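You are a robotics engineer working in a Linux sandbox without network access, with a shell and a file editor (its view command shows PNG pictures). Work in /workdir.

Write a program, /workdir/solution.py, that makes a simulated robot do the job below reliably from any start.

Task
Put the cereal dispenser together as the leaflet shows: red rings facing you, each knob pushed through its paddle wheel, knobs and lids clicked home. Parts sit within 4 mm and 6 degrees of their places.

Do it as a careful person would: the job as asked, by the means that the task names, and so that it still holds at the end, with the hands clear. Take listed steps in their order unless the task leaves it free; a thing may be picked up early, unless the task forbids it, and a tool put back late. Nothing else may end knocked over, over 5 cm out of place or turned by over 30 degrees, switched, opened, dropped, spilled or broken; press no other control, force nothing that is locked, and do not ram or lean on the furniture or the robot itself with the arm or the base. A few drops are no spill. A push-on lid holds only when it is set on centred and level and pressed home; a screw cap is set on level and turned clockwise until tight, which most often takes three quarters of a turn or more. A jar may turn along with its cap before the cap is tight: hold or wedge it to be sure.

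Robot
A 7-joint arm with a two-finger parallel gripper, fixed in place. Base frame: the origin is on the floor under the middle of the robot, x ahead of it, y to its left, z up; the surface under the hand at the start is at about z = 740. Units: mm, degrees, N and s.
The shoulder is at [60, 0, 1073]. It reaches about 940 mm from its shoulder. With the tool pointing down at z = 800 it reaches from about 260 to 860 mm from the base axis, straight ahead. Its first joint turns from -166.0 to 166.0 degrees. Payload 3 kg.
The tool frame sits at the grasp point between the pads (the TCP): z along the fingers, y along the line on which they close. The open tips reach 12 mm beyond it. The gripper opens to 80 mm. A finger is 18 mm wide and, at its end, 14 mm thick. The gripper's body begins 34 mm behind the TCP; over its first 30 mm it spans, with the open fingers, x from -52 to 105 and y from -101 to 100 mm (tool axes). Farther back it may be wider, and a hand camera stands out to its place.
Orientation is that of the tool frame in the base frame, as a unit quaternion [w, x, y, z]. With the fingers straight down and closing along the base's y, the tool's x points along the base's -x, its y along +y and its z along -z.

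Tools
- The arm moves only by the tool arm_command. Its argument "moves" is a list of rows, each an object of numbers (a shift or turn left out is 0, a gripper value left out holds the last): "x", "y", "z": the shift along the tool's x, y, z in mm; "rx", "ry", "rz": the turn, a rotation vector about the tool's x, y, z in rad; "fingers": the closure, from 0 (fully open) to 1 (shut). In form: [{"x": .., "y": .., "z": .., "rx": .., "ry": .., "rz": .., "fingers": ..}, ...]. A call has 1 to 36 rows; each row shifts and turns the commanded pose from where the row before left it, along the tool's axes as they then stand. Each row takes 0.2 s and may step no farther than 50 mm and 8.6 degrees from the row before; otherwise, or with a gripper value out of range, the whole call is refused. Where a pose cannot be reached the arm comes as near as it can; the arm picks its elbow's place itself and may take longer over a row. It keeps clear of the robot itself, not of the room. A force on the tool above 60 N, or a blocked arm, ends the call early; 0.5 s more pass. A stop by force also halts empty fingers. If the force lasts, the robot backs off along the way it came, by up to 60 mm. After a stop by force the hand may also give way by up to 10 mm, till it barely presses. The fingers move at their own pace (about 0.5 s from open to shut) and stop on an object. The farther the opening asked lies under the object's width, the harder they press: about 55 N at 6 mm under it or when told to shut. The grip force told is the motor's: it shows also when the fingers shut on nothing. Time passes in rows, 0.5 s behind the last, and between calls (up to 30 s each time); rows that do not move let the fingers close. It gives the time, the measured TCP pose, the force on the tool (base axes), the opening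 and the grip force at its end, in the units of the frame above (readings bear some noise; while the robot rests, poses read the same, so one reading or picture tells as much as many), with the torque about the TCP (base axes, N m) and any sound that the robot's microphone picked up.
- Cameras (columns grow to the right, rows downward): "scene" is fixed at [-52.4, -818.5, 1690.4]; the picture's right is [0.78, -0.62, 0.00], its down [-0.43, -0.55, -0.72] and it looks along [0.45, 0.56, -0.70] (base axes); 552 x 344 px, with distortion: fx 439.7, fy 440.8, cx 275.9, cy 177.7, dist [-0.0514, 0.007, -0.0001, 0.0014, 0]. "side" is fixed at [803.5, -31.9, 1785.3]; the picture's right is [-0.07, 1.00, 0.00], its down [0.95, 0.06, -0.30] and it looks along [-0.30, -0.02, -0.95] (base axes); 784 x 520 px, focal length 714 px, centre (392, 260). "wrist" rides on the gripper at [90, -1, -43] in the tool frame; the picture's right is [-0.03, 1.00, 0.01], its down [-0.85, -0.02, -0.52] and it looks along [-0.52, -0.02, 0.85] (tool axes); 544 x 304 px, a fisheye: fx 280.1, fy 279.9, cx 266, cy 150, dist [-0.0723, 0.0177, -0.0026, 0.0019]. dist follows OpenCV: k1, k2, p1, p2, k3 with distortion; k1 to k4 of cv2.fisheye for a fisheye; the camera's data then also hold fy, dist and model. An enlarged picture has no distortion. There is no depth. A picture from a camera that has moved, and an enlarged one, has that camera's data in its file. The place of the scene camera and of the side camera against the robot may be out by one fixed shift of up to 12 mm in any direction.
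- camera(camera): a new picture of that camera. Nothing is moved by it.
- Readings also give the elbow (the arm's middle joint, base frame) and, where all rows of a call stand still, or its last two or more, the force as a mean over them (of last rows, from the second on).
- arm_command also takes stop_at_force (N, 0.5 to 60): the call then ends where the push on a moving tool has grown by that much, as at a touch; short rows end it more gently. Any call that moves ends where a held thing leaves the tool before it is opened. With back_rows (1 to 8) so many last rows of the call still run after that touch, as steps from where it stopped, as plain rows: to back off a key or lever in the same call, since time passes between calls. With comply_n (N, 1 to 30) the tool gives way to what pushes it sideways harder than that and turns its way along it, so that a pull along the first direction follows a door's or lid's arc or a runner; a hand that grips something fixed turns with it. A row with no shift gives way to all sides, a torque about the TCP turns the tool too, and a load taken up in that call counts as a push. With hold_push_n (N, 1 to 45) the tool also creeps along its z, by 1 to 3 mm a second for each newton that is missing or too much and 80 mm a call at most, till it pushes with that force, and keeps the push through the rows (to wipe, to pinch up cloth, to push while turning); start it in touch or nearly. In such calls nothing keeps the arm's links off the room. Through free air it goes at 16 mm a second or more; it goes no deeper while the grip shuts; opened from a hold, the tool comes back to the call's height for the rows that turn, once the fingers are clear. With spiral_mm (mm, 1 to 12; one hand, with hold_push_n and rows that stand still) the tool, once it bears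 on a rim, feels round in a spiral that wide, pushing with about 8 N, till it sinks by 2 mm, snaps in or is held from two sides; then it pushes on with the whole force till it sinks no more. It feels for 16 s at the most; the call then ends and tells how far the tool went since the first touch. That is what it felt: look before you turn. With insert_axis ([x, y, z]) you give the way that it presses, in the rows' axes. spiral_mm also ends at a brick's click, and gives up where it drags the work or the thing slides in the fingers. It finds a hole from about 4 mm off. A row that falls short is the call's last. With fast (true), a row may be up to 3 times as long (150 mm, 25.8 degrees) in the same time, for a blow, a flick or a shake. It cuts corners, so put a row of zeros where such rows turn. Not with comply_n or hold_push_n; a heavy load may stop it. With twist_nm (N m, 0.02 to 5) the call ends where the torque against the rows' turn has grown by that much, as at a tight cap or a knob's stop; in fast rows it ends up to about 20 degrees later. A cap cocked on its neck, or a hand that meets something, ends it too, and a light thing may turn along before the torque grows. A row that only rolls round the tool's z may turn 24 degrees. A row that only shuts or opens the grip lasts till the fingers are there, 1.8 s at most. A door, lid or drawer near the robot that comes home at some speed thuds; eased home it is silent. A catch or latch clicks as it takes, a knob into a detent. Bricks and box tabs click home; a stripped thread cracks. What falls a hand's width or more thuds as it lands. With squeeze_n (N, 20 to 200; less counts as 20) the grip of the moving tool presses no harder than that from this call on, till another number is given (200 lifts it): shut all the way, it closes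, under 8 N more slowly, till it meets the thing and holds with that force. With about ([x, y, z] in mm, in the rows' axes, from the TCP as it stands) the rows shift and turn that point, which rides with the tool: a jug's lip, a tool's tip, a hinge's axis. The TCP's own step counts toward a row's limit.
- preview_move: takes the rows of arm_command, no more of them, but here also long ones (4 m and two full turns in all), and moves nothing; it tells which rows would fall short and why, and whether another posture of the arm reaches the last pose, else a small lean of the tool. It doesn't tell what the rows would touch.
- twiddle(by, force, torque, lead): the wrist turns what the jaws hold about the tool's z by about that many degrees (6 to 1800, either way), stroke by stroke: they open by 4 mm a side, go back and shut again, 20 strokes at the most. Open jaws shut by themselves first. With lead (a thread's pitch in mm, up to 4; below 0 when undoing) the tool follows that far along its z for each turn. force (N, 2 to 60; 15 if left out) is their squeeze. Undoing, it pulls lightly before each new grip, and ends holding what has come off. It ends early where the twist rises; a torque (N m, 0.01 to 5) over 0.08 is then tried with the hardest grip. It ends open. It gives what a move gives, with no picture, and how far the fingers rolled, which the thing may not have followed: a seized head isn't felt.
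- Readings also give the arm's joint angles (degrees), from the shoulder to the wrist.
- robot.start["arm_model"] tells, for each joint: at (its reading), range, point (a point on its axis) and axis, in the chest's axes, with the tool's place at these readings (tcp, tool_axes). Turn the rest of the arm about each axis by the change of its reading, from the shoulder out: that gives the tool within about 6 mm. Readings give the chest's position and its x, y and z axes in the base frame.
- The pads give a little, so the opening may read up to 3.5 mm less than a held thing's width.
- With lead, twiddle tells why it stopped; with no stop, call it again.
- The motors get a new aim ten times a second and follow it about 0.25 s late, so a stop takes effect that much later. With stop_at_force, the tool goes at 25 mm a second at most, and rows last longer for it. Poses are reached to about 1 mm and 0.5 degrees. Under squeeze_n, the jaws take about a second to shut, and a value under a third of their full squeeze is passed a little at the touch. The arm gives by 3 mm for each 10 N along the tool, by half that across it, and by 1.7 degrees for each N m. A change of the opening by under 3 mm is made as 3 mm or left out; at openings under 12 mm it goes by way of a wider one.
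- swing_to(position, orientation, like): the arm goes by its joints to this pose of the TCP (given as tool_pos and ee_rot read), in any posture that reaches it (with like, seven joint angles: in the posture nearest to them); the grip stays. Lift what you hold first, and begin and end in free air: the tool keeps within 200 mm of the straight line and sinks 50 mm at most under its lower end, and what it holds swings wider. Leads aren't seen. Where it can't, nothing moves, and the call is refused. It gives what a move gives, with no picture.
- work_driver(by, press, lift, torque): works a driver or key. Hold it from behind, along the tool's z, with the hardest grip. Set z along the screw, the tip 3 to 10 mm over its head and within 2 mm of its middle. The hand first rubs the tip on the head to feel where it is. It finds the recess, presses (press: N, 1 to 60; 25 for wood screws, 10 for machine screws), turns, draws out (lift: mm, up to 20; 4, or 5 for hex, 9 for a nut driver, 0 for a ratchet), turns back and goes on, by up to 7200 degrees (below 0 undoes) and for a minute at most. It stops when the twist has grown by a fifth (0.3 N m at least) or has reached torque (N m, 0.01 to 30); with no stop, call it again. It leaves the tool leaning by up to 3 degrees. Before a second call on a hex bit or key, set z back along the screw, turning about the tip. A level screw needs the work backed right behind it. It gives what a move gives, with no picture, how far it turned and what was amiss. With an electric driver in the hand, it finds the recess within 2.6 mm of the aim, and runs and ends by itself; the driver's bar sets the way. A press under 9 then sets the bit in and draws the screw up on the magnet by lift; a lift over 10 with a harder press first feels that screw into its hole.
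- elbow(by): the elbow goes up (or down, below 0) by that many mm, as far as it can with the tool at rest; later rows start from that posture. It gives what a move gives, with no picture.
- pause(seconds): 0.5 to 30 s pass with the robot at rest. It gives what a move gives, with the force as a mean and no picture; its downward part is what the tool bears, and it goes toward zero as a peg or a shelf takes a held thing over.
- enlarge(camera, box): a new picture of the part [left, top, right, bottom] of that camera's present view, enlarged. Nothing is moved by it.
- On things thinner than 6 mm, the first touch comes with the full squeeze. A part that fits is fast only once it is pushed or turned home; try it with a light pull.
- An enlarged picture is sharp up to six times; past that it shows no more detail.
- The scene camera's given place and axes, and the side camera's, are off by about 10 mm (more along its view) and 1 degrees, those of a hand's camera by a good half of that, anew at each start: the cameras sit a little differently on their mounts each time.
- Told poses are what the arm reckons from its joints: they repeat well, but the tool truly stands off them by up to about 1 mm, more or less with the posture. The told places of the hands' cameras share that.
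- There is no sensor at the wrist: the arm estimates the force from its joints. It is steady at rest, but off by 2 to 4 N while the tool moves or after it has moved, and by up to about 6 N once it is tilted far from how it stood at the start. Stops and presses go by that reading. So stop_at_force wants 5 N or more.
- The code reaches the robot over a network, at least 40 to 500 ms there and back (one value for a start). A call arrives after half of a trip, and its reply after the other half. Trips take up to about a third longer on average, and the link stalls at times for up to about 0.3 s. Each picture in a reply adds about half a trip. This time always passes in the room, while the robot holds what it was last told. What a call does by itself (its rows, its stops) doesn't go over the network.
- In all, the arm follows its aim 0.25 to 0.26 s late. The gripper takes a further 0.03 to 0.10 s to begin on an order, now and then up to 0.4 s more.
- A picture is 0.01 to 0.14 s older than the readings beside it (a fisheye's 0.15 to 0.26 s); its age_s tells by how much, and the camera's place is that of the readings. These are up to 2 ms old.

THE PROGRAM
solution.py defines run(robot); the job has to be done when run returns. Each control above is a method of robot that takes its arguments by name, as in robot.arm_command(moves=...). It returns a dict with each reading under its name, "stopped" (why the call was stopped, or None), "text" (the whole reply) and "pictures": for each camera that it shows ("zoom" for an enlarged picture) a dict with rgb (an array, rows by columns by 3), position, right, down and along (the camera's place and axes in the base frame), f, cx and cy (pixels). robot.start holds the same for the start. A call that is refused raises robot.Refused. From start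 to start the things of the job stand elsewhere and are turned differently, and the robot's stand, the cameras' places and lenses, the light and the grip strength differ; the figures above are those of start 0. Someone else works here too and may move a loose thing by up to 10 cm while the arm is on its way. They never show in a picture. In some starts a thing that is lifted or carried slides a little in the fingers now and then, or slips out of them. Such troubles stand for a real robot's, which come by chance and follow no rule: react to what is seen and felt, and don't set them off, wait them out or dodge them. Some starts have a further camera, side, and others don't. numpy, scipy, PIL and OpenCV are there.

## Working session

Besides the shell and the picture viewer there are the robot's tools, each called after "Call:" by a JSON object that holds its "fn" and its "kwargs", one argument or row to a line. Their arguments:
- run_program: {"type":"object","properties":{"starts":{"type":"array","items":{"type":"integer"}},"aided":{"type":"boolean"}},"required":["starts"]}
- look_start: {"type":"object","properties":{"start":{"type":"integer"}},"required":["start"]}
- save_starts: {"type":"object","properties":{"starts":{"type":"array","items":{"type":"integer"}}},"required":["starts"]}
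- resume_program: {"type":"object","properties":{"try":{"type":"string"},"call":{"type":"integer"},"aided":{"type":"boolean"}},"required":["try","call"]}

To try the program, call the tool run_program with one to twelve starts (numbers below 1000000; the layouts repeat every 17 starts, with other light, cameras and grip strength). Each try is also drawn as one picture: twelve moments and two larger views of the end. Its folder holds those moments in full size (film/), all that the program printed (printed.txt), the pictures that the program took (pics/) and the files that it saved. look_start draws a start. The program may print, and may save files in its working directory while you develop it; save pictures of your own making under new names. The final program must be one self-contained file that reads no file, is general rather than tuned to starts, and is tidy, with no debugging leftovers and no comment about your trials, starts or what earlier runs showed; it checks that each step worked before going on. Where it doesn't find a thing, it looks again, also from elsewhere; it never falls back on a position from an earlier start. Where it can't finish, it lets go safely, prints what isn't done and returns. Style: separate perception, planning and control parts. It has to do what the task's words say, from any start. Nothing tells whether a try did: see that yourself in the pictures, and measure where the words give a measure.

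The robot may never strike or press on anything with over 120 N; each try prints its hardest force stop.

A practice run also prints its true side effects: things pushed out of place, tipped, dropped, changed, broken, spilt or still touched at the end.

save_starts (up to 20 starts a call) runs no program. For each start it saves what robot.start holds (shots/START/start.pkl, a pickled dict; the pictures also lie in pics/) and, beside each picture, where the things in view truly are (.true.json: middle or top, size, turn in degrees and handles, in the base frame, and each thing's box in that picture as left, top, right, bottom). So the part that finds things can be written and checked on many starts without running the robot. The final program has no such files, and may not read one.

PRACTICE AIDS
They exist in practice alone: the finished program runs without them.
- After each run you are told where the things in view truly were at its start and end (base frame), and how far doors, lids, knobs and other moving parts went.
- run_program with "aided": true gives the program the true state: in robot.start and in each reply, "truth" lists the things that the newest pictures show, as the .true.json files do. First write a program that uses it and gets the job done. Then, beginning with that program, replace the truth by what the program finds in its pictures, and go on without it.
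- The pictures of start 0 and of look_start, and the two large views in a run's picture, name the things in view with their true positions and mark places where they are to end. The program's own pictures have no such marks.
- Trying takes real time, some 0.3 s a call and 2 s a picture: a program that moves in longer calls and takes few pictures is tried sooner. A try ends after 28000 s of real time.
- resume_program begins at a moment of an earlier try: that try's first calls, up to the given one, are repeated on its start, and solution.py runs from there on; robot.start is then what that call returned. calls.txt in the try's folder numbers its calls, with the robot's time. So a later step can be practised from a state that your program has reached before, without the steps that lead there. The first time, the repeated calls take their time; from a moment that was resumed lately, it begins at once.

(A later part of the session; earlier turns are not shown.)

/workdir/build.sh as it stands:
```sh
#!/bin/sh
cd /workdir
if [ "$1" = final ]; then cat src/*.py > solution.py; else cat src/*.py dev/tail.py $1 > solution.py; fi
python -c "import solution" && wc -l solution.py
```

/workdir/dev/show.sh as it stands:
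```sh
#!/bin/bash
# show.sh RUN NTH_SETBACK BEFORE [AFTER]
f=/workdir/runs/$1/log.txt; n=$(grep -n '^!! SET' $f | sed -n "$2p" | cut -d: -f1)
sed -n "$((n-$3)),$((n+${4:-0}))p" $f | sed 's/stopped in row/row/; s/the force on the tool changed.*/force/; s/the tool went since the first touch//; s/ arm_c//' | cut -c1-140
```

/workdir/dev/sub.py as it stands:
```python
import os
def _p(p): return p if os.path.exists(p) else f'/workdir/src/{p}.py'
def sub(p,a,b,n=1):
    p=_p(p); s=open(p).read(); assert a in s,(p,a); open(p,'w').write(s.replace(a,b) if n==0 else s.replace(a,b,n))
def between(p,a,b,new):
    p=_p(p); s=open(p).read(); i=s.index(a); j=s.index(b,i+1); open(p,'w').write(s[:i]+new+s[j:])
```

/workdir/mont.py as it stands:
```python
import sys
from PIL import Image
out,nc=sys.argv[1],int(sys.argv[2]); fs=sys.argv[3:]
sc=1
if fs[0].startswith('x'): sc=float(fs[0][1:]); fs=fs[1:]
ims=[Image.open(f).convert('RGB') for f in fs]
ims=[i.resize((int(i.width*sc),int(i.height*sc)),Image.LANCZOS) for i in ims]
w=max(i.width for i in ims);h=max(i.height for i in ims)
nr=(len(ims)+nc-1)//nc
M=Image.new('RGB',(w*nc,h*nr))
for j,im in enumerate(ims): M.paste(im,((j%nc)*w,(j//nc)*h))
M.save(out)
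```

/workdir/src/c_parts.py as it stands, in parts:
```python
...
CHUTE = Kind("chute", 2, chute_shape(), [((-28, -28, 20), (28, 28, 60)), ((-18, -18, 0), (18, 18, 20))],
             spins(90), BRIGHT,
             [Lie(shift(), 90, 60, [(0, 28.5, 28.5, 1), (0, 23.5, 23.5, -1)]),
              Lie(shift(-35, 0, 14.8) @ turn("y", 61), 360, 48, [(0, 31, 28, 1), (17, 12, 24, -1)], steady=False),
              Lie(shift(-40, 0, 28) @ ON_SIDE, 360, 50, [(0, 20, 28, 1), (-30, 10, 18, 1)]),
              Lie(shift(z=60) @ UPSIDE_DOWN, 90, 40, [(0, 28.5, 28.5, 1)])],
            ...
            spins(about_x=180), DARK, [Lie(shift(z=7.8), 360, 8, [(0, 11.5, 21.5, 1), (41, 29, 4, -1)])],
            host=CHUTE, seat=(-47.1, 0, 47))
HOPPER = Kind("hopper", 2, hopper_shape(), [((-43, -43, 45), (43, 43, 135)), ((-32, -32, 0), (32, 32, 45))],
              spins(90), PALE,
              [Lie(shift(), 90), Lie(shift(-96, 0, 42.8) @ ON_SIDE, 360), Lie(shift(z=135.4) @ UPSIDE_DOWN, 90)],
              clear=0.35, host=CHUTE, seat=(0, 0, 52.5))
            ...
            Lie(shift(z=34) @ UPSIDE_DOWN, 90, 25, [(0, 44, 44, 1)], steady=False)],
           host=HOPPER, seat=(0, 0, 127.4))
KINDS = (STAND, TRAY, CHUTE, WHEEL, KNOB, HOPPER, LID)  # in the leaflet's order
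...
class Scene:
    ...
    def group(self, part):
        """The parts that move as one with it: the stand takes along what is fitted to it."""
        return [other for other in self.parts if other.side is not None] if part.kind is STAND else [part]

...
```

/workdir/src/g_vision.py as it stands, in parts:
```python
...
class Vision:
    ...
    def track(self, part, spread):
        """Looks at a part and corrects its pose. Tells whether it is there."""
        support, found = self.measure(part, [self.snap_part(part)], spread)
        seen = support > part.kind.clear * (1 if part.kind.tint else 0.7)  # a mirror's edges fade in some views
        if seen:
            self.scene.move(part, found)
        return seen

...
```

View /tmp/m.png

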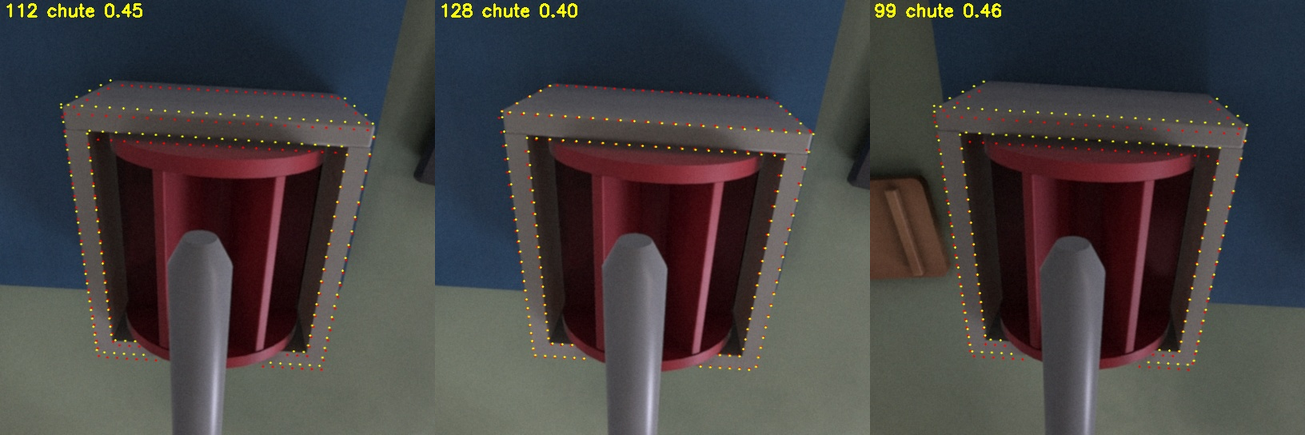

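```bash
cd /workdir && cat > /tmp/sup.py <<'EOF'
import glob,re,collections
ok=collections.defaultdict(list); bad=collections.defaultdict(list)
for f in sorted(glob.glob('runs/05[25-9]_*/log.txt')+glob.glob('runs/06*/log.txt')):
    L=open(f).read().split('\n')
    for i,l in enumerate(L[:-1]):
        m=re.match(r'\s+o\d+ (.*) sup ([\d.]+)',l)
        if not m: continue
        k,s=m.group(1),float(m.group(2)); n=L[i+1]
        if n.strip().startswith('id '): (ok if ' True' in n else bad)[k+' id'].append(s)
        elif 'not where it was' in n: bad[k].append(s)
        elif not n.startswith('!!') and not (k.endswith('*') and re.match(r'\s+o\d+ .*\*',n)): ok[k].append(s)
for k in sorted(ok): print(k,len(ok[k]),'low',sorted(ok[k])[:7],'| rejected',sorted(bad[k])[::-1][:7])
EOF
python3 /tmp/sup.py
```

```text
chute 588 low [0.46, 0.51, 0.52, 0.53, 0.54, 0.57, 0.58] | rejected [0.45, 0.4, 0.35, 0.27, 0.17, 0.13, 0.07]
chute id 140 low [0.65, 0.68, 0.68, 0.7, 0.71, 0.71, 0.71] | rejected [0.18, 0.17]
chute* 196 low [0.63, 0.65, 0.67, 0.69, 0.7, 0.7, 0.71] | rejected []
crumb tray 172 low [0.25, 0.27, 0.27, 0.27, 0.27, 0.28, 0.29] | rejected [0.21, 0.2, 0.16, 0.11, 0.09, 0.08, 0.06]
crumb tray id 76 low [0.31, 0.34, 0.34, 0.37, 0.38, 0.39, 0.39] | rejected []
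crumb tray* 3 low [0.02, 0.43, 0.51] | rejected []
hopper 433 low [0.14, 0.17, 0.26, 0.29, 0.31, 0.32, 0.33] | rejected [0.28, 0.2, 0.2, 0.18, 0.16, 0.08]
hopper id 207 low [0.37, 0.39, 0.4, 0.45, 0.46, 0.46, 0.47] | rejected [0.43, 0.4, 0.39, 0.39, 0.39, 0.38, 0.38]
hopper* 213 low [0.0, 0.35, 0.38, 0.38, 0.38, 0.4, 0.4] | rejected []
lid 199 low [0.47, 0.49, 0.52, 0.53, 0.55, 0.56, 0.56] | rejected [0.07]
lid id 224 low [0.46, 0.47, 0.47, 0.48, 0.49, 0.49, 0.5] | rejected [0.18]
lid* 187 low [0.47, 0.5, 0.5, 0.51, 0.56, 0.59, 0.59] | rejected []
paddle wheel 297 low [0.1, 0.14, 0.17, 0.17, 0.2, 0.2, 0.55] | rejected []
paddle wheel id 147 low [0.51, 0.54, 0.54, 0.56, 0.57, 0.57, 0.58] | rejected [0.3, 0.28, 0.23, 0.23, 0.22, 0.22, 0.22]
paddle wheel* 217 low [0.62, 0.63, 0.64, 0.64, 0.66, 0.67, 0.67] | rejected []
stand 237 low [0.3, 0.3, 0.3, 0.31, 0.31, 0.32, 0.32] | rejected []
stand* 7 low [0.57, 0.61, 0.64, 0.64, 0.66, 0.67, 0.69] | rejected []
wing knob 243 low [0.59, 0.6, 0.6, 0.6, 0.6, 0.61, 0.61] | rejected [0.14, 0.08, 0.07]
wing knob id 189 low [0.45, 0.45, 0.48, 0.49, 0.49, 0.49, 0.49] | rejected [0.45, 0.44, 0.3, 0.29, 0.27, 0.21, 0.2]
wing knob* 211 low [0.62, 0.63, 0.63, 0.64, 0.64, 0.64, 0.65] | rejected []
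```

```bash
cd /workdir && cat > /tmp/e.py <<'EOF'
exec(open('/workdir/dev/sub.py').read())
sub('g_vision','''        seen = support > part.kind.clear * (1 if part.kind.tint else 0.7)  # a mirror's edges fade in some views
''','''        faint = part.side or not part.kind.tint  # the hand shades a fitted part, and a mirror's edges may fade
        seen = support > part.kind.clear * (0.7 if faint else 1)
''')
sub('c_parts','''           host=HOPPER, seat=(0, 0, 127.4))''','''           clear=0.38, host=HOPPER, seat=(0, 0, 127.4))''')
sub('c_parts','''            host=CHUTE, seat=(-47.1, 0, 47))''','''            clear=0.4, host=CHUTE, seat=(-47.1, 0, 47))''')
EOF
python3 /tmp/e.py; awk 'length>120' src/*.py; ./build.sh
```

```text
2057 solution.py
```

Call:
{"fn": "run_program", "kwargs": {
  "starts": [181,182,183,184,185,186,187,188,189,194]
}}

```text
start 181: the program ran to its end; ended at 1111 s after 726 calls; force stops 0; side effects: none; picture: runs/059_start181/film.png
truly, at the start (base frame, mm): dispenser stand middle [654.0, -87.0, 791.0], turned -86.0 degrees; crumb tray middle [463.0, -18.0, 742.0], turned -104.0 degrees; chute middle [443.0, 167.0, 763.0], turned -98.0 degrees; paddle wheel middle [601.0, 260.0, 763.0], turned 66.0 degrees; clear hopper middle [777.0, 115.0, 801.0], turned 108.0 degrees; chute middle [504.0, 295.0, 763.0], turned -111.0 degrees; paddle wheel middle [568.0, 187.0, 763.0], turned 66.0 degrees; clear hopper middle [713.0, 281.0, 801.0], turned -100.0 degrees; wing knob middle [410.0, -167.0, 741.0], turned -64.0 degrees; square lid middle [626.0, -339.0, 750.0], turned 95.0 degrees; wing knob middle [494.0, -295.0, 741.0], turned -96.0 degrees; square lid middle [468.0, -388.0, 750.0], turned 155.0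 degrees; wheel rest middle [585.0, 224.0, 739.0], turned -114.0 degrees
truly, at the end (base frame, mm): dispenser stand middle [654.0, -87.0, 791.0], turned -86.0 degrees; crumb tray middle [644.0, -86.0, 758.0], turned -86.0 degrees; chute middle [661.0, -143.0, 859.0], turned -85.0 degrees; paddle wheel middle [654.0, -30.0, 876.0], turned 94.0 degrees; clear hopper middle [777.0, 115.0, 801.0], turned 108.0 degrees; chute middle [653.0, -30.0, 859.0], turned -86.0 degrees; paddle wheel middle [662.0, -143.0, 876.0], turned -85.0 degrees; clear hopper middle [713.0, 281.0, 801.0], turned -100.0 degrees; wing knob middle [634.0, -31.0, 876.0], turned -86.0 degrees; square lid middle [626.0, -339.0, 750.0], turned 95.0 degrees; wing knob middle [533.0, -281.0, 773.0], turned -126.0 degrees; square lid middle [468.0, -388.0, 750.0], turned 155.0 degrees
Setback: the wing knob slipped out of the fingers.
Setback: not found: wing knob.
Setback: not found: wing knob.
Not done: wing knob (right), hopper (right), hopper (left), lid (left), lid (right).

start 182: the program ran to its end; ended at 701 s after 477 calls; force stops 0; side effects: none; picture: runs/059_start182/film.png
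truly, at the start (base frame, mm): dispenser stand middle [665.0, 16.0, 806.0], turned -83.0 degrees; crumb tray middle [488.0, 37.0, 759.0], turned -77.0 degrees; chute middle [409.0, 233.0, 779.0], turned -78.0 degrees; paddle wheel middle [515.0, 360.0, 779.0], turned -87.0 degrees; clear hopper middle [780.0, 223.0, 815.0], turned 30.0 degrees; chute middle [387.0, 397.0, 779.0], turned -97.0 degrees; paddle wheel middle [515.0, 282.0, 779.0], turned 90.0 degrees; clear hopper middle [694.0, 367.0, 815.0], turned 156.0 degrees; wing knob middle [446.0, -145.0, 758.0], turned -89.0 degrees; square lid middle [614.0, -189.0, 766.0], turned 47.0 degrees; wing knob middle [428.0, -233.0, 758.0], turned -102.0 degrees; square lid middle [422.0, -346.0, 766.0], turned 171.0 degrees; wheel rest middle [515.0, 321.0, 756.0], turned -90.0 degrees
truly, at the end (base frame, mm): dispenser stand middle [665.0, 16.0, 806.0], turned -83.0 degrees; crumb tray middle [655.0, 14.0, 774.0], turned -83.0 degrees; chute middle [674.0, -38.0, 871.0], turned -83.0 degrees; paddle wheel middle [675.0, -38.0, 887.0], turned 97.0 degrees; clear hopper middle [673.0, -39.0, 959.0], turned 7.0 degrees; chute middle [660.0, 70.0, 871.0], turned -83.0 degrees; paddle wheel middle [661.0, 70.0, 887.0], turned -83.0 degrees; clear hopper middle [659.0, 69.0, 959.0], turned 97.0 degrees; wing knob middle [643.0, 68.0, 888.0], turned -83.0 degrees; square lid middle [659.0, 69.0, 1034.0], turned 96.0 degrees; wing knob middle [656.0, -40.0, 888.0], turned -83.0 degrees; square lid middle [673.0, -39.0, 1034.0], turned -83.0 degrees
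The dispenser is put together.

start 183: the program ran to its end; ended at 910 s after 581 calls; force stops 0; side effects: none; picture: runs/059_start183/film.png
truly, at the start (base frame, mm): dispenser stand middle [595.0, 79.0, 796.0], turned -96.0 degrees; crumb tray middle [415.0, 160.0, 746.0], turned -106.0 degrees; chute middle [381.0, 323.0, 768.0], turned -76.0 degrees; paddle wheel middle [546.0, 411.0, 768.0], turned 59.0 degrees; clear hopper middle [695.0, 354.0, 806.0], turned -107.0 degrees; chute middle [430.0, 454.0, 768.0], turned -70.0 degrees; paddle wheel middle [505.0, 341.0, 768.0], turned 59.0 degrees; clear hopper middle [695.0, 492.0, 806.0], turned -22.0 degrees; wing knob middle [428.0, -50.0, 745.0], turned -55.0 degrees; square lid middle [616.0, -175.0, 755.0], turned -155.0 degrees; wing knob middle [405.0, -146.0, 745.0], turned -82.0 degrees; square lid middle [420.0, -243.0, 755.0], turned 22.0 degrees
truly, at the end (base frame, mm): dispenser stand middle [595.0, 79.0, 796.0], turned -96.0 degrees; crumb tray middle [584.0, 80.0, 763.0], turned -96.0 degrees; chute middle [592.0, 23.0, 864.0], turned -95.0 degrees; paddle wheel middle [603.0, 136.0, 881.0], turned 85.0 degrees; clear hopper middle [593.0, 24.0, 956.0], turned -95.0 degrees; chute middle [602.0, 136.0, 864.0], turned -95.0 degrees; paddle wheel middle [593.0, 23.0, 881.0], turned 85.0 degrees; clear hopper middle [601.0, 137.0, 956.0], turned 84.0 degrees; wing knob middle [574.0, 25.0, 881.0], turned -95.0 degrees; square lid middle [593.0, 24.0, 1033.0], turned -95.0 degrees; wing knob middle [584.0, 138.0, 881.0], turned -95.0 degrees; square lid middle [601.0, 137.0, 1033.0], turned 84.0 degrees
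Setback: the lid is not where it was.
The dispenser is put together.

start 184: the program ran to its end; ended at 1087 s after 689 calls; force stops 0; side effects: none; picture: runs/059_start184/film.png
truly, at the start (base frame, mm): dispenser stand middle [779.0, 70.0, 792.0], turned 107.0 degrees; crumb tray middle [591.0, 107.0, 746.0], turned -70.0 degrees; chute middle [468.0, 296.0, 766.0], turned -93.0 degrees; paddle wheel middle [576.0, 376.0, 766.0], turned 84.0 degrees; clear hopper middle [765.0, 296.0, 802.0], turned -28.0 degrees; chute middle [446.0, 381.0, 766.0], turned -128.0 degrees; paddle wheel middle [568.0, 300.0, 766.0], turned -97.0 degrees; clear hopper middle [749.0, 452.0, 802.0], turned 29.0 degrees; wing knob middle [569.0, -49.0, 745.0], turned -90.0 degrees; square lid middle [825.0, -150.0, 754.0], turned -71.0 degrees; wing knob middle [588.0, -152.0, 745.0], turned -78.0 degrees; square lid middle [699.0, -138.0, 754.0], turned -68.0 degrees; thumb nut middle [580.0, -373.0, 746.0], turned -39.0 degrees
truly, at the end (base frame, mm): dispenser stand middle [779.0, 70.0, 792.0], turned -73.0 degrees; crumb tray middle [769.0, 68.0, 761.0], turned -73.0 degrees; chute middle [798.0, 19.0, 857.0], turned -73.0 degrees; paddle wheel middle [798.0, 20.0, 873.0], turned -73.0 degrees; clear hopper middle [799.0, 19.0, 943.0], turned -73.0 degrees; chute middle [767.0, 123.0, 857.0], turned -73.0 degrees; paddle wheel middle [767.0, 123.0, 873.0], turned 107.0 degrees; clear hopper middle [767.0, 123.0, 943.0], turned -73.0 degrees; wing knob middle [750.0, 118.0, 873.0], turned -73.0 degrees; square lid middle [799.0, 19.0, 1016.0], turned -73.0 degrees; wing knob middle [781.0, 14.0, 873.0], turned -73.0 degrees; square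 lid middle [767.0, 123.0, 1016.0], turned 16.0 degrees
Setback: the chute slipped out of the fingers.
Setback: the hopper is not where it was.
The dispenser is put together.

start 185: the program ran to its end; ended at 2106 s after 1147 calls; force stops 0; side effects: cd jar0 on the floor; picture: runs/059_start185/film.png
truly, at the start (base frame, mm): dispenser stand middle [521.0, 123.0, 803.0], turned 99.0 degrees; crumb tray middle [364.0, 135.0, 758.0], turned -85.0 degrees; chute middle [352.0, 370.0, 778.0], turned -66.0 degrees; paddle wheel middle [452.0, 414.0, 778.0], turned -101.0 degrees; clear hopper middle [559.0, 398.0, 812.0], turned -69.0 degrees; chute middle [343.0, 496.0, 778.0], turned -54.0 degrees; paddle wheel middle [437.0, 341.0, 778.0], turned 75.0 degrees; clear hopper middle [501.0, 535.0, 812.0], turned 89.0 degrees; wing knob middle [340.0, -6.0, 757.0], turned -71.0 degrees; square lid middle [545.0, -145.0, 765.0], turned -49.0 degrees; wing knob middle [393.0, -105.0, 757.0], turned -108.0 degrees; square lid middle [387.0, -227.0, 765.0], turned -131.0 degrees; wheel rest middle [444.0, 377.0, 756.0], turned -101.0 degrees
truly, at the end (base frame, mm): dispenser stand middle [527.0, 124.0, 803.0], turned -81.0 degrees; crumb tray middle [517.0, 123.0, 773.0], turned -81.0 degrees; chute middle [538.0, 73.0, 866.0], turned -81.0 degrees; paddle wheel middle [521.0, 176.0, 881.0], turned -81.0 degrees; clear hopper middle [172.0, 562.0, 50.0], turned -55.0 degrees; chute middle [521.0, 176.0, 866.0], turned -81.0 degrees; paddle wheel middle [538.0, 73.0, 882.0], turned -81.0 degrees; clear hopper middle [501.0, 535.0, 812.0], turned 89.0 degrees; wing knob middle [521.0, 70.0, 882.0], turned -81.0 degrees; square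 lid middle [545.0, -145.0, 765.0], turned -49.0 degrees; wing knob middle [505.0, 173.0, 882.0], turned -81.0 degrees; square lid middle [387.0, -227.0, 765.0], turned -131.0 degrees
Setback: the crumb tray is not where it was.
Setback: the paddle wheel slipped out of the fingers.
Setback: the paddle wheel slipped out of the fingers.
Setback: the hopper slipped out of the fingers.
Setback: not found: hopper.
Setback: not found: hopper.
Not done: hopper (right), hopper (left), lid (left), lid (right).

start 186: the program ran to its end; ended at 805 s after 521 calls; force stops 0; side effects: none; picture: runs/059_start186/film.png
truly, at the start (base frame, mm): dispenser stand middle [562.0, -120.0, 802.0], turned -98.0 degrees; crumb tray middle [391.0, -66.0, 750.0], turned -91.0 degrees; chute middle [360.0, 114.0, 773.0], turned -103.0 degrees; paddle wheel middle [520.0, 216.0, 773.0], turned -125.0 degrees; clear hopper middle [655.0, 152.0, 813.0], turned -97.0 degrees; chute middle [381.0, 244.0, 773.0], turned -91.0 degrees; paddle wheel middle [469.0, 146.0, 773.0], turned -125.0 degrees; clear hopper middle [704.0, 284.0, 813.0], turned -23.0 degrees; wing knob middle [368.0, -232.0, 749.0], turned -102.0 degrees; square lid middle [563.0, -384.0, 758.0], turned 169.0 degrees; wing knob middle [406.0, -310.0, 749.0], turned -90.0 degrees; square lid middle [359.0, -407.0, 758.0], turned -94.0 degrees; wheel rest middle [495.0, 181.0, 747.0], turned -126.0 degrees
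truly, at the end (base frame, mm): dispenser stand middle [563.0, -120.0, 802.0], turned -98.0 degrees; crumb tray middle [552.0, -120.0, 767.0], turned -98.0 degrees; chute middle [574.0, -61.0, 875.0], turned -98.0 degrees; paddle wheel middle [575.0, -62.0, 893.0], turned -98.0 degrees; clear hopper middle [559.0, -180.0, 973.0], turned -98.0 degrees; chute middle [558.0, -181.0, 875.0], turned -98.0 degrees; paddle wheel middle [559.0, -181.0, 893.0], turned 82.0 degrees; clear hopper middle [573.0, -61.0, 973.0], turned -98.0 degrees; wing knob middle [555.0, -59.0, 894.0], turned -98.0 degrees; square lid middle [559.0, -180.0, 1056.0], turned 172.0 degrees; wing knob middle [538.0, -178.0, 894.0], turned -98.0 degrees; square lid middle [573.0, -61.0, 1056.0], turned -8.0 degrees
Setback: the hopper is not where it was.
The dispenser is put together.

start 187: the program ran to its end; ended at 977 s after 603 calls; force stops 0; side effects: none; picture: runs/059_start187/film.png
truly, at the start (base frame, mm): dispenser stand middle [599.0, -103.0, 798.0], turned -96.0 degrees; crumb tray middle [417.0, -48.0, 749.0], turned 81.0 degrees; chute middle [417.0, 179.0, 770.0], turned -95.0 degrees; paddle wheel middle [549.0, 245.0, 770.0], turned 87.0 degrees; clear hopper middle [658.0, 156.0, 808.0], turned -23.0 degrees; chute middle [461.0, 256.0, 770.0], turned -74.0 degrees; paddle wheel middle [544.0, 165.0, 770.0], turned 87.0 degrees; clear hopper middle [669.0, 302.0, 808.0], turned 43.0 degrees; wing knob middle [389.0, -242.0, 748.0], turned -118.0 degrees; square lid middle [595.0, -339.0, 757.0], turned -96.0 degrees; wing knob middle [317.0, -316.0, 748.0], turned -92.0 degrees; square lid middle [425.0, -343.0, 757.0], turned -105.0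 degrees; leaflet middle [817.0, -271.0, 868.0], turned -94.0 degrees
truly, at the end (base frame, mm): dispenser stand middle [601.0, -103.0, 798.0], turned -96.0 degrees; crumb tray middle [590.0, -101.0, 765.0], turned 84.0 degrees; chute middle [609.0, -48.0, 865.0], turned -96.0 degrees; paddle wheel middle [610.0, -48.0, 882.0], turned 84.0 degrees; clear hopper middle [599.0, -159.0, 956.0], turned -6.0 degrees; chute middle [598.0, -159.0, 865.0], turned -96.0 degrees; paddle wheel middle [599.0, -159.0, 882.0], turned 84.0 degrees; clear hopper middle [608.0, -49.0, 956.0], turned -96.0 degrees; wing knob middle [591.0, -46.0, 882.0], turned 84.0 degrees; square lid middle [599.0, -159.0, 1033.0], turned -6.0 degrees; wing knob middle [580.0, -157.0, 882.0], turned -96.0 degrees; square lid middle [608.0, -49.0, 1033.0], turned -6.0 degrees
Setback: the wing knob slipped out of the fingers.
The dispenser is put together.

start 188: the program ran to its end; ended at 1179 s after 785 calls; force stops 0; side effects: none; picture: runs/059_start188/film.png
truly, at the start (base frame, mm): dispenser stand middle [699.0, 111.0, 799.0], turned -76.0 degrees; crumb tray middle [506.0, 79.0, 753.0], turned -94.0 degrees; chute middle [515.0, 244.0, 773.0], turned -113.0 degrees; paddle wheel middle [550.0, 393.0, 773.0], turned 86.0 degrees; clear hopper middle [896.0, 204.0, 808.0], turned -143.0 degrees; chute middle [464.0, 411.0, 773.0], turned -105.0 degrees; paddle wheel middle [545.0, 318.0, 773.0], turned 86.0 degrees; clear hopper middle [682.0, 434.0, 808.0], turned 82.0 degrees; wing knob middle [448.0, -68.0, 752.0], turned -92.0 degrees; square lid middle [689.0, -116.0, 761.0], turned 150.0 degrees; wing knob middle [512.0, -130.0, 752.0],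 turned -99.0 degrees; square lid middle [577.0, -239.0, 761.0], turned -171.0 degrees; thumb nut middle [495.0, -336.0, 753.0], turned -91.0 degrees; thumb nut middle [369.0, -377.0, 753.0], turned -141.0 degrees
truly, at the end (base frame, mm): dispenser stand middle [701.0, 112.0, 799.0], turned -76.0 degrees; crumb tray middle [692.0, 110.0, 768.0], turned -76.0 degrees; chute middle [691.0, 163.0, 862.0], turned -77.0 degrees; paddle wheel middle [692.0, 163.0, 877.0], turned 103.0 degrees; clear hopper middle [690.0, 163.0, 947.0], turned -167.0 degrees; chute middle [716.0, 61.0, 862.0], turned -76.0 degrees; paddle wheel middle [717.0, 61.0, 877.0], turned -76.0 degrees; clear hopper middle [716.0, 61.0, 947.0], turned 104.0 degrees; wing knob middle [674.0, 159.0, 878.0], turned -77.0 degrees; square lid middle [690.0, 163.0, 1018.0], turned -167.0 degrees; wing knob middle [700.0, 57.0, 878.0], turned -76.0 degrees; square lid middle [716.0, 61.0, 1018.0], turned -76.0 degrees
Setback: the crumb tray is not where it was.
Setback: the chute slipped out of the fingers.
The dispenser is put together.

start 189: the program ran to its end; ended at 883 s after 553 calls; force stops 0; side effects: none; picture: runs/059_start189/film.png
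truly, at the start (base frame, mm): dispenser stand middle [522.0, 242.0, 798.0], turned -83.0 degrees; crumb tray middle [356.0, 185.0, 746.0], turned -75.0 degrees; chute middle [314.0, 401.0, 768.0], turned -46.0 degrees; paddle wheel middle [410.0, 512.0, 768.0], turned 104.0 degrees; clear hopper middle [528.0, 498.0, 808.0], turned -2.0 degrees; chute middle [272.0, 537.0, 768.0], turned -119.0 degrees; paddle wheel middle [430.0, 429.0, 768.0], turned 104.0 degrees; clear hopper middle [555.0, 626.0, 808.0], turned 8.0 degrees; wing knob middle [412.0, 38.0, 744.0], turned -35.0 degrees; square lid middle [569.0, 31.0, 754.0], turned -91.0 degrees; wing knob middle [409.0, -62.0, 744.0], turned -85.0 degrees; square lid middle [524.0, -145.0, 754.0], turned -113.0 degrees; wheel rest middle [420.0, 471.0, 743.0], turned -76.0 degrees
truly, at the end (base frame, mm): dispenser stand middle [522.0, 242.0, 798.0], turned -83.0 degrees; crumb tray middle [511.0, 239.0, 763.0], turned -83.0 degrees; chute middle [533.0, 183.0, 870.0], turned -83.0 degrees; paddle wheel middle [518.0, 302.0, 888.0], turned 97.0 degrees; clear hopper middle [533.0, 184.0, 967.0], turned -83.0 degrees; chute middle [517.0, 302.0, 870.0], turned -83.0 degrees; paddle wheel middle [534.0, 184.0, 888.0], turned 97.0 degrees; clear hopper middle [516.0, 302.0, 967.0], turned -83.0 degrees; wing knob middle [514.0, 181.0, 888.0], turned -83.0 degrees; square lid middle [533.0, 184.0, 1049.0], turned -83.0 degrees; wing knob middle [498.0, 300.0, 888.0], turned -83.0 degrees; square lid middle [516.0, 302.0, 1049.0], turned -83.0 degrees
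The dispenser is put together.

start 194: the program ran to its end; ended at 877 s after 501 calls; force stops 0; side effects: none; picture: runs/059_start194/film.png
truly, at the start (base frame, mm): dispenser stand middle [736.0, 99.0, 804.0], turned -107.0 degrees; crumb tray middle [542.0, 179.0, 753.0], turned -98.0 degrees; chute middle [546.0, 341.0, 775.0], turned -88.0 degrees; paddle wheel middle [727.0, 381.0, 775.0], turned 58.0 degrees; clear hopper middle [894.0, 298.0, 815.0], turned 8.0 degrees; chute middle [585.0, 488.0, 775.0], turned -96.0 degrees; paddle wheel middle [681.0, 310.0, 775.0], turned 58.0 degrees; clear hopper middle [798.0, 493.0, 815.0], turned 159.0 degrees; wing knob middle [517.0, -5.0, 752.0], turned -117.0 degrees; square lid middle [757.0, -226.0, 761.0], turned 165.0 degrees; wing knob middle [501.0, -131.0, 752.0], turned -97.0 degrees; square lid middle [634.0, -158.0, 761.0], turned -89.0 degrees
truly, at the end (base frame, mm): dispenser stand middle [736.0, 99.0, 804.0], turned -107.0 degrees; crumb tray middle [726.0, 103.0, 770.0], turned -107.0 degrees; chute middle [720.0, 42.0, 876.0], turned -107.0 degrees; paddle wheel middle [721.0, 42.0, 894.0], turned 73.0 degrees; clear hopper middle [721.0, 42.0, 972.0], turned -18.0 degrees; chute middle [757.0, 155.0, 876.0], turned -107.0 degrees; paddle wheel middle [758.0, 154.0, 894.0], turned 73.0 degrees; clear hopper middle [758.0, 156.0, 972.0], turned 73.0 degrees; wing knob middle [739.0, 161.0, 894.0], turned -107.0 degrees; square lid middle [721.0, 42.0, 1054.0], turned 162.0 degrees; wing knob middle [702.0, 48.0, 894.0], turned -107.0 degrees; square lid middle [758.0, 156.0, 1054.0], turned -108.0 degrees
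The dispenser is put together.
```

```bash
cd /workdir && dev/show.sh 059_start181 1 12 0; echo; dev/show.sh 059_start185 4 18 1; grep "wing knob sup" runs/059_start181/log.txt | tail -42 | awk '$0 ~ /at \[ ?5[0-9][0-9][. ]+[0-9]* +-2/' | cut -c1-110
```

```text
  321 t492 rearrange/pick  [607.3, -32.9, 967.6] F [0.0, 0.9, -0.7] w 79.9  
  322 t497 travel/swing swing  [498.2, -295.2, 891.8] F [1.5, 2.7, 1.4] w 79.9  
  323 t500 hover/travel stop12 [498.2, -295.4, 831.6] F [0.7, 0.7, 0.9] w 79.9  
    o69 wing knob sup 0.78 [-0.5 -0.1  1.1  0.   0.   0. ] at [ 464.4 -292.1  741.6] -5.7
  327 t503 rearrange/pick  [498.2, -295.4, 831.7] F [0.8, 0.6, 0.9] w 18.4  
  328 t506 pick/creep stop8 [497.2, -295.4, 787.3] F [0.6, 1.9, 1.1] w 18.4  
    o70 wing knob sup 0.78 [-0.2  0.3  0.3  0.   0.  -0. ] at [ 464.3 -291.7  741.8] -5.7
  331 t510 rearrange/pick stop8 [496.8, -295.5, 748.4] F [0.6, 1.1, 3.7] w 18.4  
  332 t512 rearrange/pick  [496.8, -295.4, 748.4] F [0.5, 1.1, 3.8] w 6.5  
  333 t513 pick/back_off  [496.9, -295.3, 792.7] F [0.2, -0.2, 0.9] w 6.5  
  334 t515 hover/travel  [497.0, -296.0, 944.1] F [0.7, 2.7, -1.3] w 6.5  
  335 t516 travel/swing swing  [507.7, -273.8, 943.7] F [-0.9, 2.3, 0.7] w 0.0  heard: thud | stopped: the held thing left the tool; the com
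!! SETBACK swing/check_hold the wing knob slipped out of the fingers

  675 t1193 hold_at/creep stop8 [436.9, 56.7, 892.0] F [-1.5, 1.1, -1.9] w 38.3  
  676 t1200 fit_knob/slide_in stop6 [495.5, 66.4, 892.6] F [-3.4, -2.0, -0.8] w 38.3  heard: snap
  677 t1201 fit_knob/press_home  [495.6, 66.1, 892.7] F [-3.5, -1.5, -1.7] w 38.3  
  678 t1202 fit_knob/release  [496.1, 66.4, 893.2] F [-1.6, -0.4, -1.6] w 49.4  
  679 t1204 install/back_off  [493.0, 66.0, 932.7] F [-1.8, -1.7, -2.9] w 49.4  
  680 t1205 travel/swing swing  [493.2, 66.3, 977.5] F [-1.4, -0.6, -1.8] w 49.4  
  681 t1206 install  [493.2, 66.2, 977.4] F [-1.5, -0.9, -2.0] w 79.9  
== hopper -1
  682 t1214 fetch/pick  [493.2, 66.2, 977.4] F [-1.4, -0.9, -1.8] w 79.9  
  683 t1220 travel/swing swing  [332.5, 323.1, 944.8] F [1.3, 0.4, -2.1] w 79.9  
    o160 hopper sup 0.75 [-0.2 -0.2 -0.3  0.   0.   0.1] at [342.5 285.2 750.1] 14.7
  687 t1224 fetch/pick  [332.7, 322.9, 944.8] F [1.2, 0.4, -2.0] w 16.2  
  688 t1227 pick/creep stop8 [332.6, 323.1, 899.4] F [-1.4, -0.2, -2.0] w 16.2  
    o161 hopper sup 0.69 [ 0.   0.4 -0.   0.   0.   0.1] at [342.4 285.6 750. ] 14.8
  691 t1233 fetch/pick stop8 [332.2, 323.1, 858.9] F [-0.8, -1.4, -1.4] w 16.2  
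  692 t1234 fetch/pick  [332.2, 323.2, 859.1] F [-1.3, -1.6, -1.1] w 2.7  
  693 t1235 pick/back_off  [332.8, 322.6, 903.8] F [-0.1, -2.7, -4.8] w 2.7  
  694 t1237 bring/travel  [332.6, 322.8, 1024.7] F [-1.9, -0.4, -3.4] w 0.0  heard: thud | row 4: the held thing left the tool; the commande
!! SETBACK travel/check_hold the hopper slipped out of the fingers
  695 t1239 empty_hand  [332.6, 322.8, 1024.6] F [-1.8, -0.4, -3.4] w 17.0  heard: thud
    o103 wing knob sup 0.26 [ 0.  0.  0.  0.  0. -0.] at [ 535.1 -282.3  741.4] -35.4
```

View /workdir/runs/059_start185/film.png

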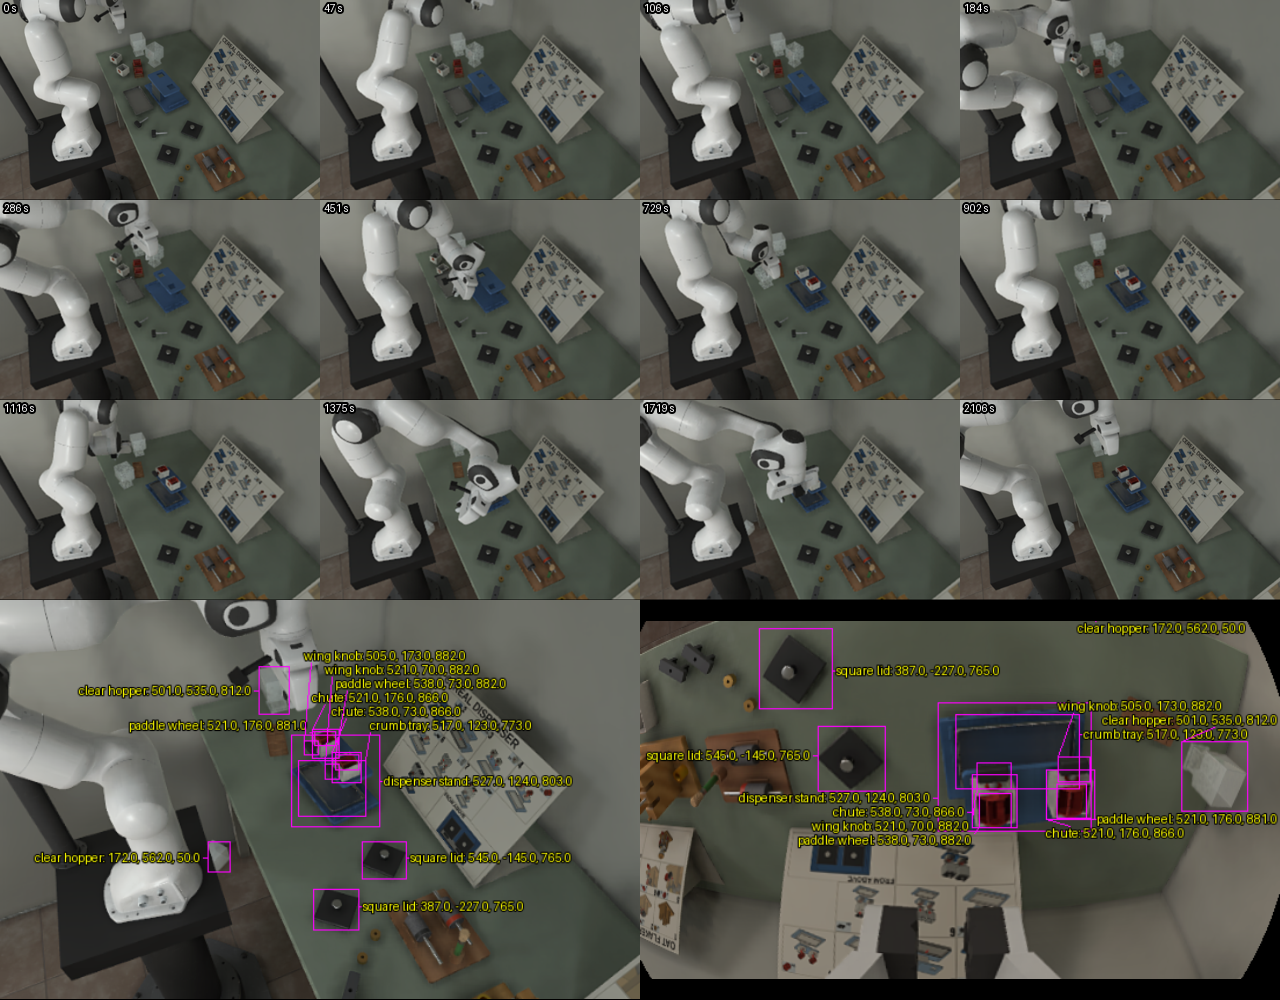

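```bash
cd /workdir && sed -n 110,270p src/i_planner.py; sed -n 300,350p src/i_planner.py; python3 mont.py /tmp/m.png 3 x0.7 runs/059_start181/o10{2,3}.jpg
```

```text
        _, middles, radii = self.arm_balls(joints)
        return (self.scene.wall_gap(middles) - radii).min()

    def above(self, tool, height):
        """The pose that much higher and its joint angles, drawn toward the middle of the arm's reach if need be."""
        outward = unit(tool[:3, 3] * (1, 1, 0)) * np.sign(550 - norm(tool[:2, 3]))
        for drawn in (0, 25, 50, 90, 140):
            raised = pose(height * UP + min(drawn, height) * outward) @ tool
            joints = self.kinematics.posture(raised)
            if joints is not None and self.wall_room(joints) > 3:
                return raised, joints
        return None, None

    def cost(self, tool, opening, part):
        """What speaks against coming to this pose and leaving it again; infinite if that cannot be done."""
        if lean(tool) < 114 or abs(tool[2, 1]) > 0.42 or any(max(gap(tool, other)) < 12 for other in self.barred):
            return np.inf
        joints = self.kinematics.posture(tool)
        if joints is None or abs(joints[2]) > 25:
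            return np.inf
        room = min(self.room(joints, opening, part), self.wall_room(joints) - 4)
        ways = map(self.kinematics.posture, (shift(z=HOVER) @ tool, tool @ BACK))
        if room < 1 or any(way is None or self.room(way, opening, part) < 1 for way in ways):
            return np.inf
        middles, radii = self.kinematics.forearm(joints)
        wander = 3 * (abs(joints[2]) - 6)  # an elbow that stands aside drifts farther in straight moves
        if (self.scene.distance(middles, part) - radii).min() < wander or self.above(tool @ BACK, HOVER)[0] is None:
            return np.inf
        overhang = self.scene.overhang(self.arm_balls(joints)[1]).max()
        repeats = sum(max(gap(tool, other)) < 8 for other in self.tried)
        return awkwardness(tool, joints) + max(0, 16 - room) / 3 + max(0, overhang - 30) / 30 + 2 * repeats

    def takings(self, parts, for_fitting):
        """The ways to take up one of some like parts: the cost, the part, the grip and the spin that it is under."""
        kind = parts[0].kind
        ways = [(self.cost(part.pose @ spun @ grip.tool, grip.opening, part), part, grip, spun)
                for part, grip, spun in product(parts, grips(kind, self.scene.scale, for_fitting), kind.spins)]
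        return [way for way in ways if way[0] < np.inf]

    def plan(self, takings, goal, spins_after):
        """Which part to take to the goal, by which grip, and how it is then turned there; or None."""
        plans, giving = [], {}
        for taking, part, grip, spun in takings:
            for spin in spins_after(spun):
                key = part, grip, id(spin)
                if key not in giving:
                    tool = shift(z=grip.drop) @ goal @ spin @ grip.tool
                    giving[key] = self.cost(tool, grip.opening, part) + grip.drop / 8
                plans.append((taking + giving[key], (part, replace(grip, tool=spun @ grip.tool), spin @ inv(spun))))
        return cheapest(plans)

    def plan_fitting(self, parts, seat):
        """A plan for one of some like parts. A chute has to stand, so that its ring is known, and keeps its front."""
        kind, takings = parts[0].kind, self.takings(parts, True)
        if kind is CHUTE:
            return self.plan([way for way in takings if lean(way[1].pose) < 45], seat, lambda spun: [spun])
        return self.plan(takings, seat, lambda _: [spin for spin in kind.spins if lean(spin) < 1])

    def moves(self, part, lies, count):
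        """Plans, each with its goal, for putting the part down in these lies at so many of the best free spots."""
        def demerit(spot):
            return strain(spot) - scene.distance(spot[None, :3, 3], part)[0]

        def free_goals(lie, spot):
            yaws = [*(bearing(spot[:, 3]) - 25 - np.arange(0, lie.symmetry, 45)), heading(spot)]
            goals = [scene.laid(lie, spot[:, 3], yaw) for yaw in yaws if lie.steady]
            return [goal for goal in goals if scene.room_for(part, goal) > margin]

        scene, takings = self.scene, self.takings([part], False) if lies else []
        margin = 8 if part.kind is TRAY else 25
        for lie in lies:
            free = filter(None, (free_goals(lie, spot) for spot in sorted(scene.spots, key=demerit)))
            for goal in chain(*islice(free, count)):
                if plan := self.plan(takings, goal, lambda _: part.kind.spins):
                    yield plan, goal

    def plan_making_room(self, wanted, seat):
        """A move that sets a fallen part up, or frees a hemmed-in one: it or a neighbour goes where another was."""
        def lies_from(part, as_it_is):
            return part.kind.lies[:part.kind.lies.index(scene.lie_of(part)[0]) + as_it_is]

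        scene, fallback = self.scene, None
        gaps = {part: scene.distance_to(part, scene.bulk(wanted.kind, wanted.pose)).min() - (part is wanted)
                for part in scene.parts if part.side is None}
        for part in sorted((part for part in gaps if gaps[part] < 120), key=gaps.get):
            for plan, goal in self.moves(part, lies_from(part, True), 6):
                if not fallback and scene.room_for(part, goal) > gaps[part] + 25 and gaps[part] < 60:
                    fallback = plan, goal
                origin, part.pose = part.pose, goal
                helps = self.plan_fitting([wanted], seat) or any(self.moves(wanted, lies_from(wanted, False), 2))
                part.pose = origin
                if helps:
                    return plan, goal
        return fallback

    def plan_tipping(self, lid):
        """A stroke for a lid that lies on its handle, where it is too wide to grip; or None.

        A tilted lid is lifted over its low edge. Without room for that it is pressed level, from where it can be
        dragged away or pressed down at a better edge.
        """
        def pressing(frame, *path):
            ways = [Stroke([frame @ hand((x * scene.scale, 0, z * scene.scale + 13), yaw) for x, z in path],
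                           0, lid.pose) for yaw in range(0, 360, 90)]
            return cheapest((self.cost(way.tools[-1], 0, lid), way) for way in ways)

        scene, (lie, lying) = self.scene, self.scene.lie_of(lid)
        tilted = lie is LID.lies[1]
        levelling = pressing(lying, (-20, 62), (-20, 34)) if tilted else None
        rated = [(30, levelling)]
        for yaw, pitch in product((0, 180, 90, -90), (50, 42, 34)):
            floor = upright(lying[:3, 3], heading(lying) + yaw)
            hinge = floor @ shift(28.3 * scene.scale)
            tips = [carry(turn("y", angle), (-radius * scene.scale, 0, 0))
                    for angle, radius in np.linspace((22, 69), (112, 79), 9)]
            lift = Stroke([hinge @ hand(tip, 180, -pitch) @ shift(-9, 0, -11) for tip in tips], 0,
                          hinge @ shift(55 * scene.scale))
            stroke = pressing(floor, (28, 42), (55, 17)) if not tilted else levelling if yaw else lift
            if stroke and scene.room_for(lid, lift.outcome) > 3:
                cost = max(self.cost(lift.tools[end], 0, lid) for end in (0, -1)) + (50 - pitch) / 3
                rated.append((cost + scene.off_spots(lift.outcome) / 20 + 5 * (stroke is not lift), stroke))
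        return cheapest(rated)

    def plan_dragging(self, part):
        """A stroke that bears on a low part, which cannot be gripped where it lies, and draws it into the open."""
        def demerit(drag):
            place = pose(drag) @ part.pose
            if any(scene.room_for(part, pose(share * drag) @ part.pose) <= 0 for share in (0.4, 0.7, 1)):
                return np.inf
            return (strain(place) - min(scene.room_for(part, place), 140) + scene.off_spots(place) / 2) / 8

        scene, rated = self.scene, []
        middle, top = scene.middle(part), scene.top(part)
        drags = sorted(((demerit(drag), drag) for drag in circle(90, 0, 16)), key=itemgetter(0))[:3]
        for yaw, pitch in product(range(0, 360, 30), (0, 15, -15)) if top < scene.table + 100 else ():
            tools = [hand((*middle[:2], z), yaw, pitch) for z in (top + 20, max(scene.table + 14, middle[2] + 5))]
            if (cost := self.cost(tools[1], 0, part)) < np.inf:
                rated += [(worth + max(cost, self.cost(pose(drag) @ tools[1], 0, part)),
                           Stroke(tools, 0, pose(drag) @ part.pose, drag)) for worth, drag in drags]
        return cheapest(rated)

    def is_free(self, tool, opening):
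        joints = self.kinematics.posture(tool)
        if joints is None or self.wall_room(joints) < 25:
            return False
        return self.room(joints, opening, self.scene.held, self.scene.in_hand) > 25

    def viewpoint(self, point, yaw, slant, height):
        """A pose with the camera at that height over the table, looking at the point along yaw and slanted."""
        mount, outward = self.vision.mount, bearing(point)
        tilt = np.degrees(np.arctan2(-mount[0, 2], mount[2, 2]))
        easy_slant = np.degrees(np.arctan2(norm(point[:2]) - 420, height))
        for easing, rise in product(np.linspace(0, 1, 9), (0, 60, 120)):
            tool = hand((0, 0, 0), yaw + easing * wrap(outward - yaw), slant + easing * (easy_slant - slant) - tilt)
            camera = tool @ mount
            distance = (point[2] - self.scene.table - height - rise) / camera[2, 2]
            tool[:3, 3] = point - carry(camera, (0, 0, distance))
            if norm((tool @ mount)[:2, 3]) > 295 and self.is_free(tool, 80):
                return tool
        return None


    def unwinding(self, tool, joints, opening):
        """A higher pose and its plain posture, to which an arm with its elbow wound aside can swing; or None."""
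        margin = min(16, self.room(joints, opening, self.scene.held, self.scene.in_hand) - 3)
        for height, yaw in product((60, 130, 200, 280), (0, 35, -35, 70, -70, 120, -120, 180)):
            raised, posture = self.above(upright(tool[:3, 3], yaw) @ pose(axes=tool[:3, :3]), height)
            if raised is not None and abs(posture[2]) < 8 and self.can_swing(joints, posture, opening, max(margin, 2)):
                return raised, posture
        return None

    def route(self, start, joints, target, opening):
        """Four poses with their joint angles: above the start, before and after the swing, and above the target."""
        for height in min(start[2, 3], target[2, 3]) + np.arange(0, 480, 30):
            first = self.above(start, height - start[2, 3]) if height > start[2, 3] + 1 else (start, joints)
            last = self.above(target, max(0, height - target[2, 3]))
            if first[0] is None or last[0] is None:
                continue
            before, after = self.inboard(*first), self.inboard(*last)
            if (self.can_swing(before[1], after[1], opening, 22)
                    and self.room_between(first[1], before[1], opening) > 22
                    and self.room_between(after[1], last[1], opening) > 22):
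                return first, before, after, last
        raise Setback("there is no free way for the arm")
```

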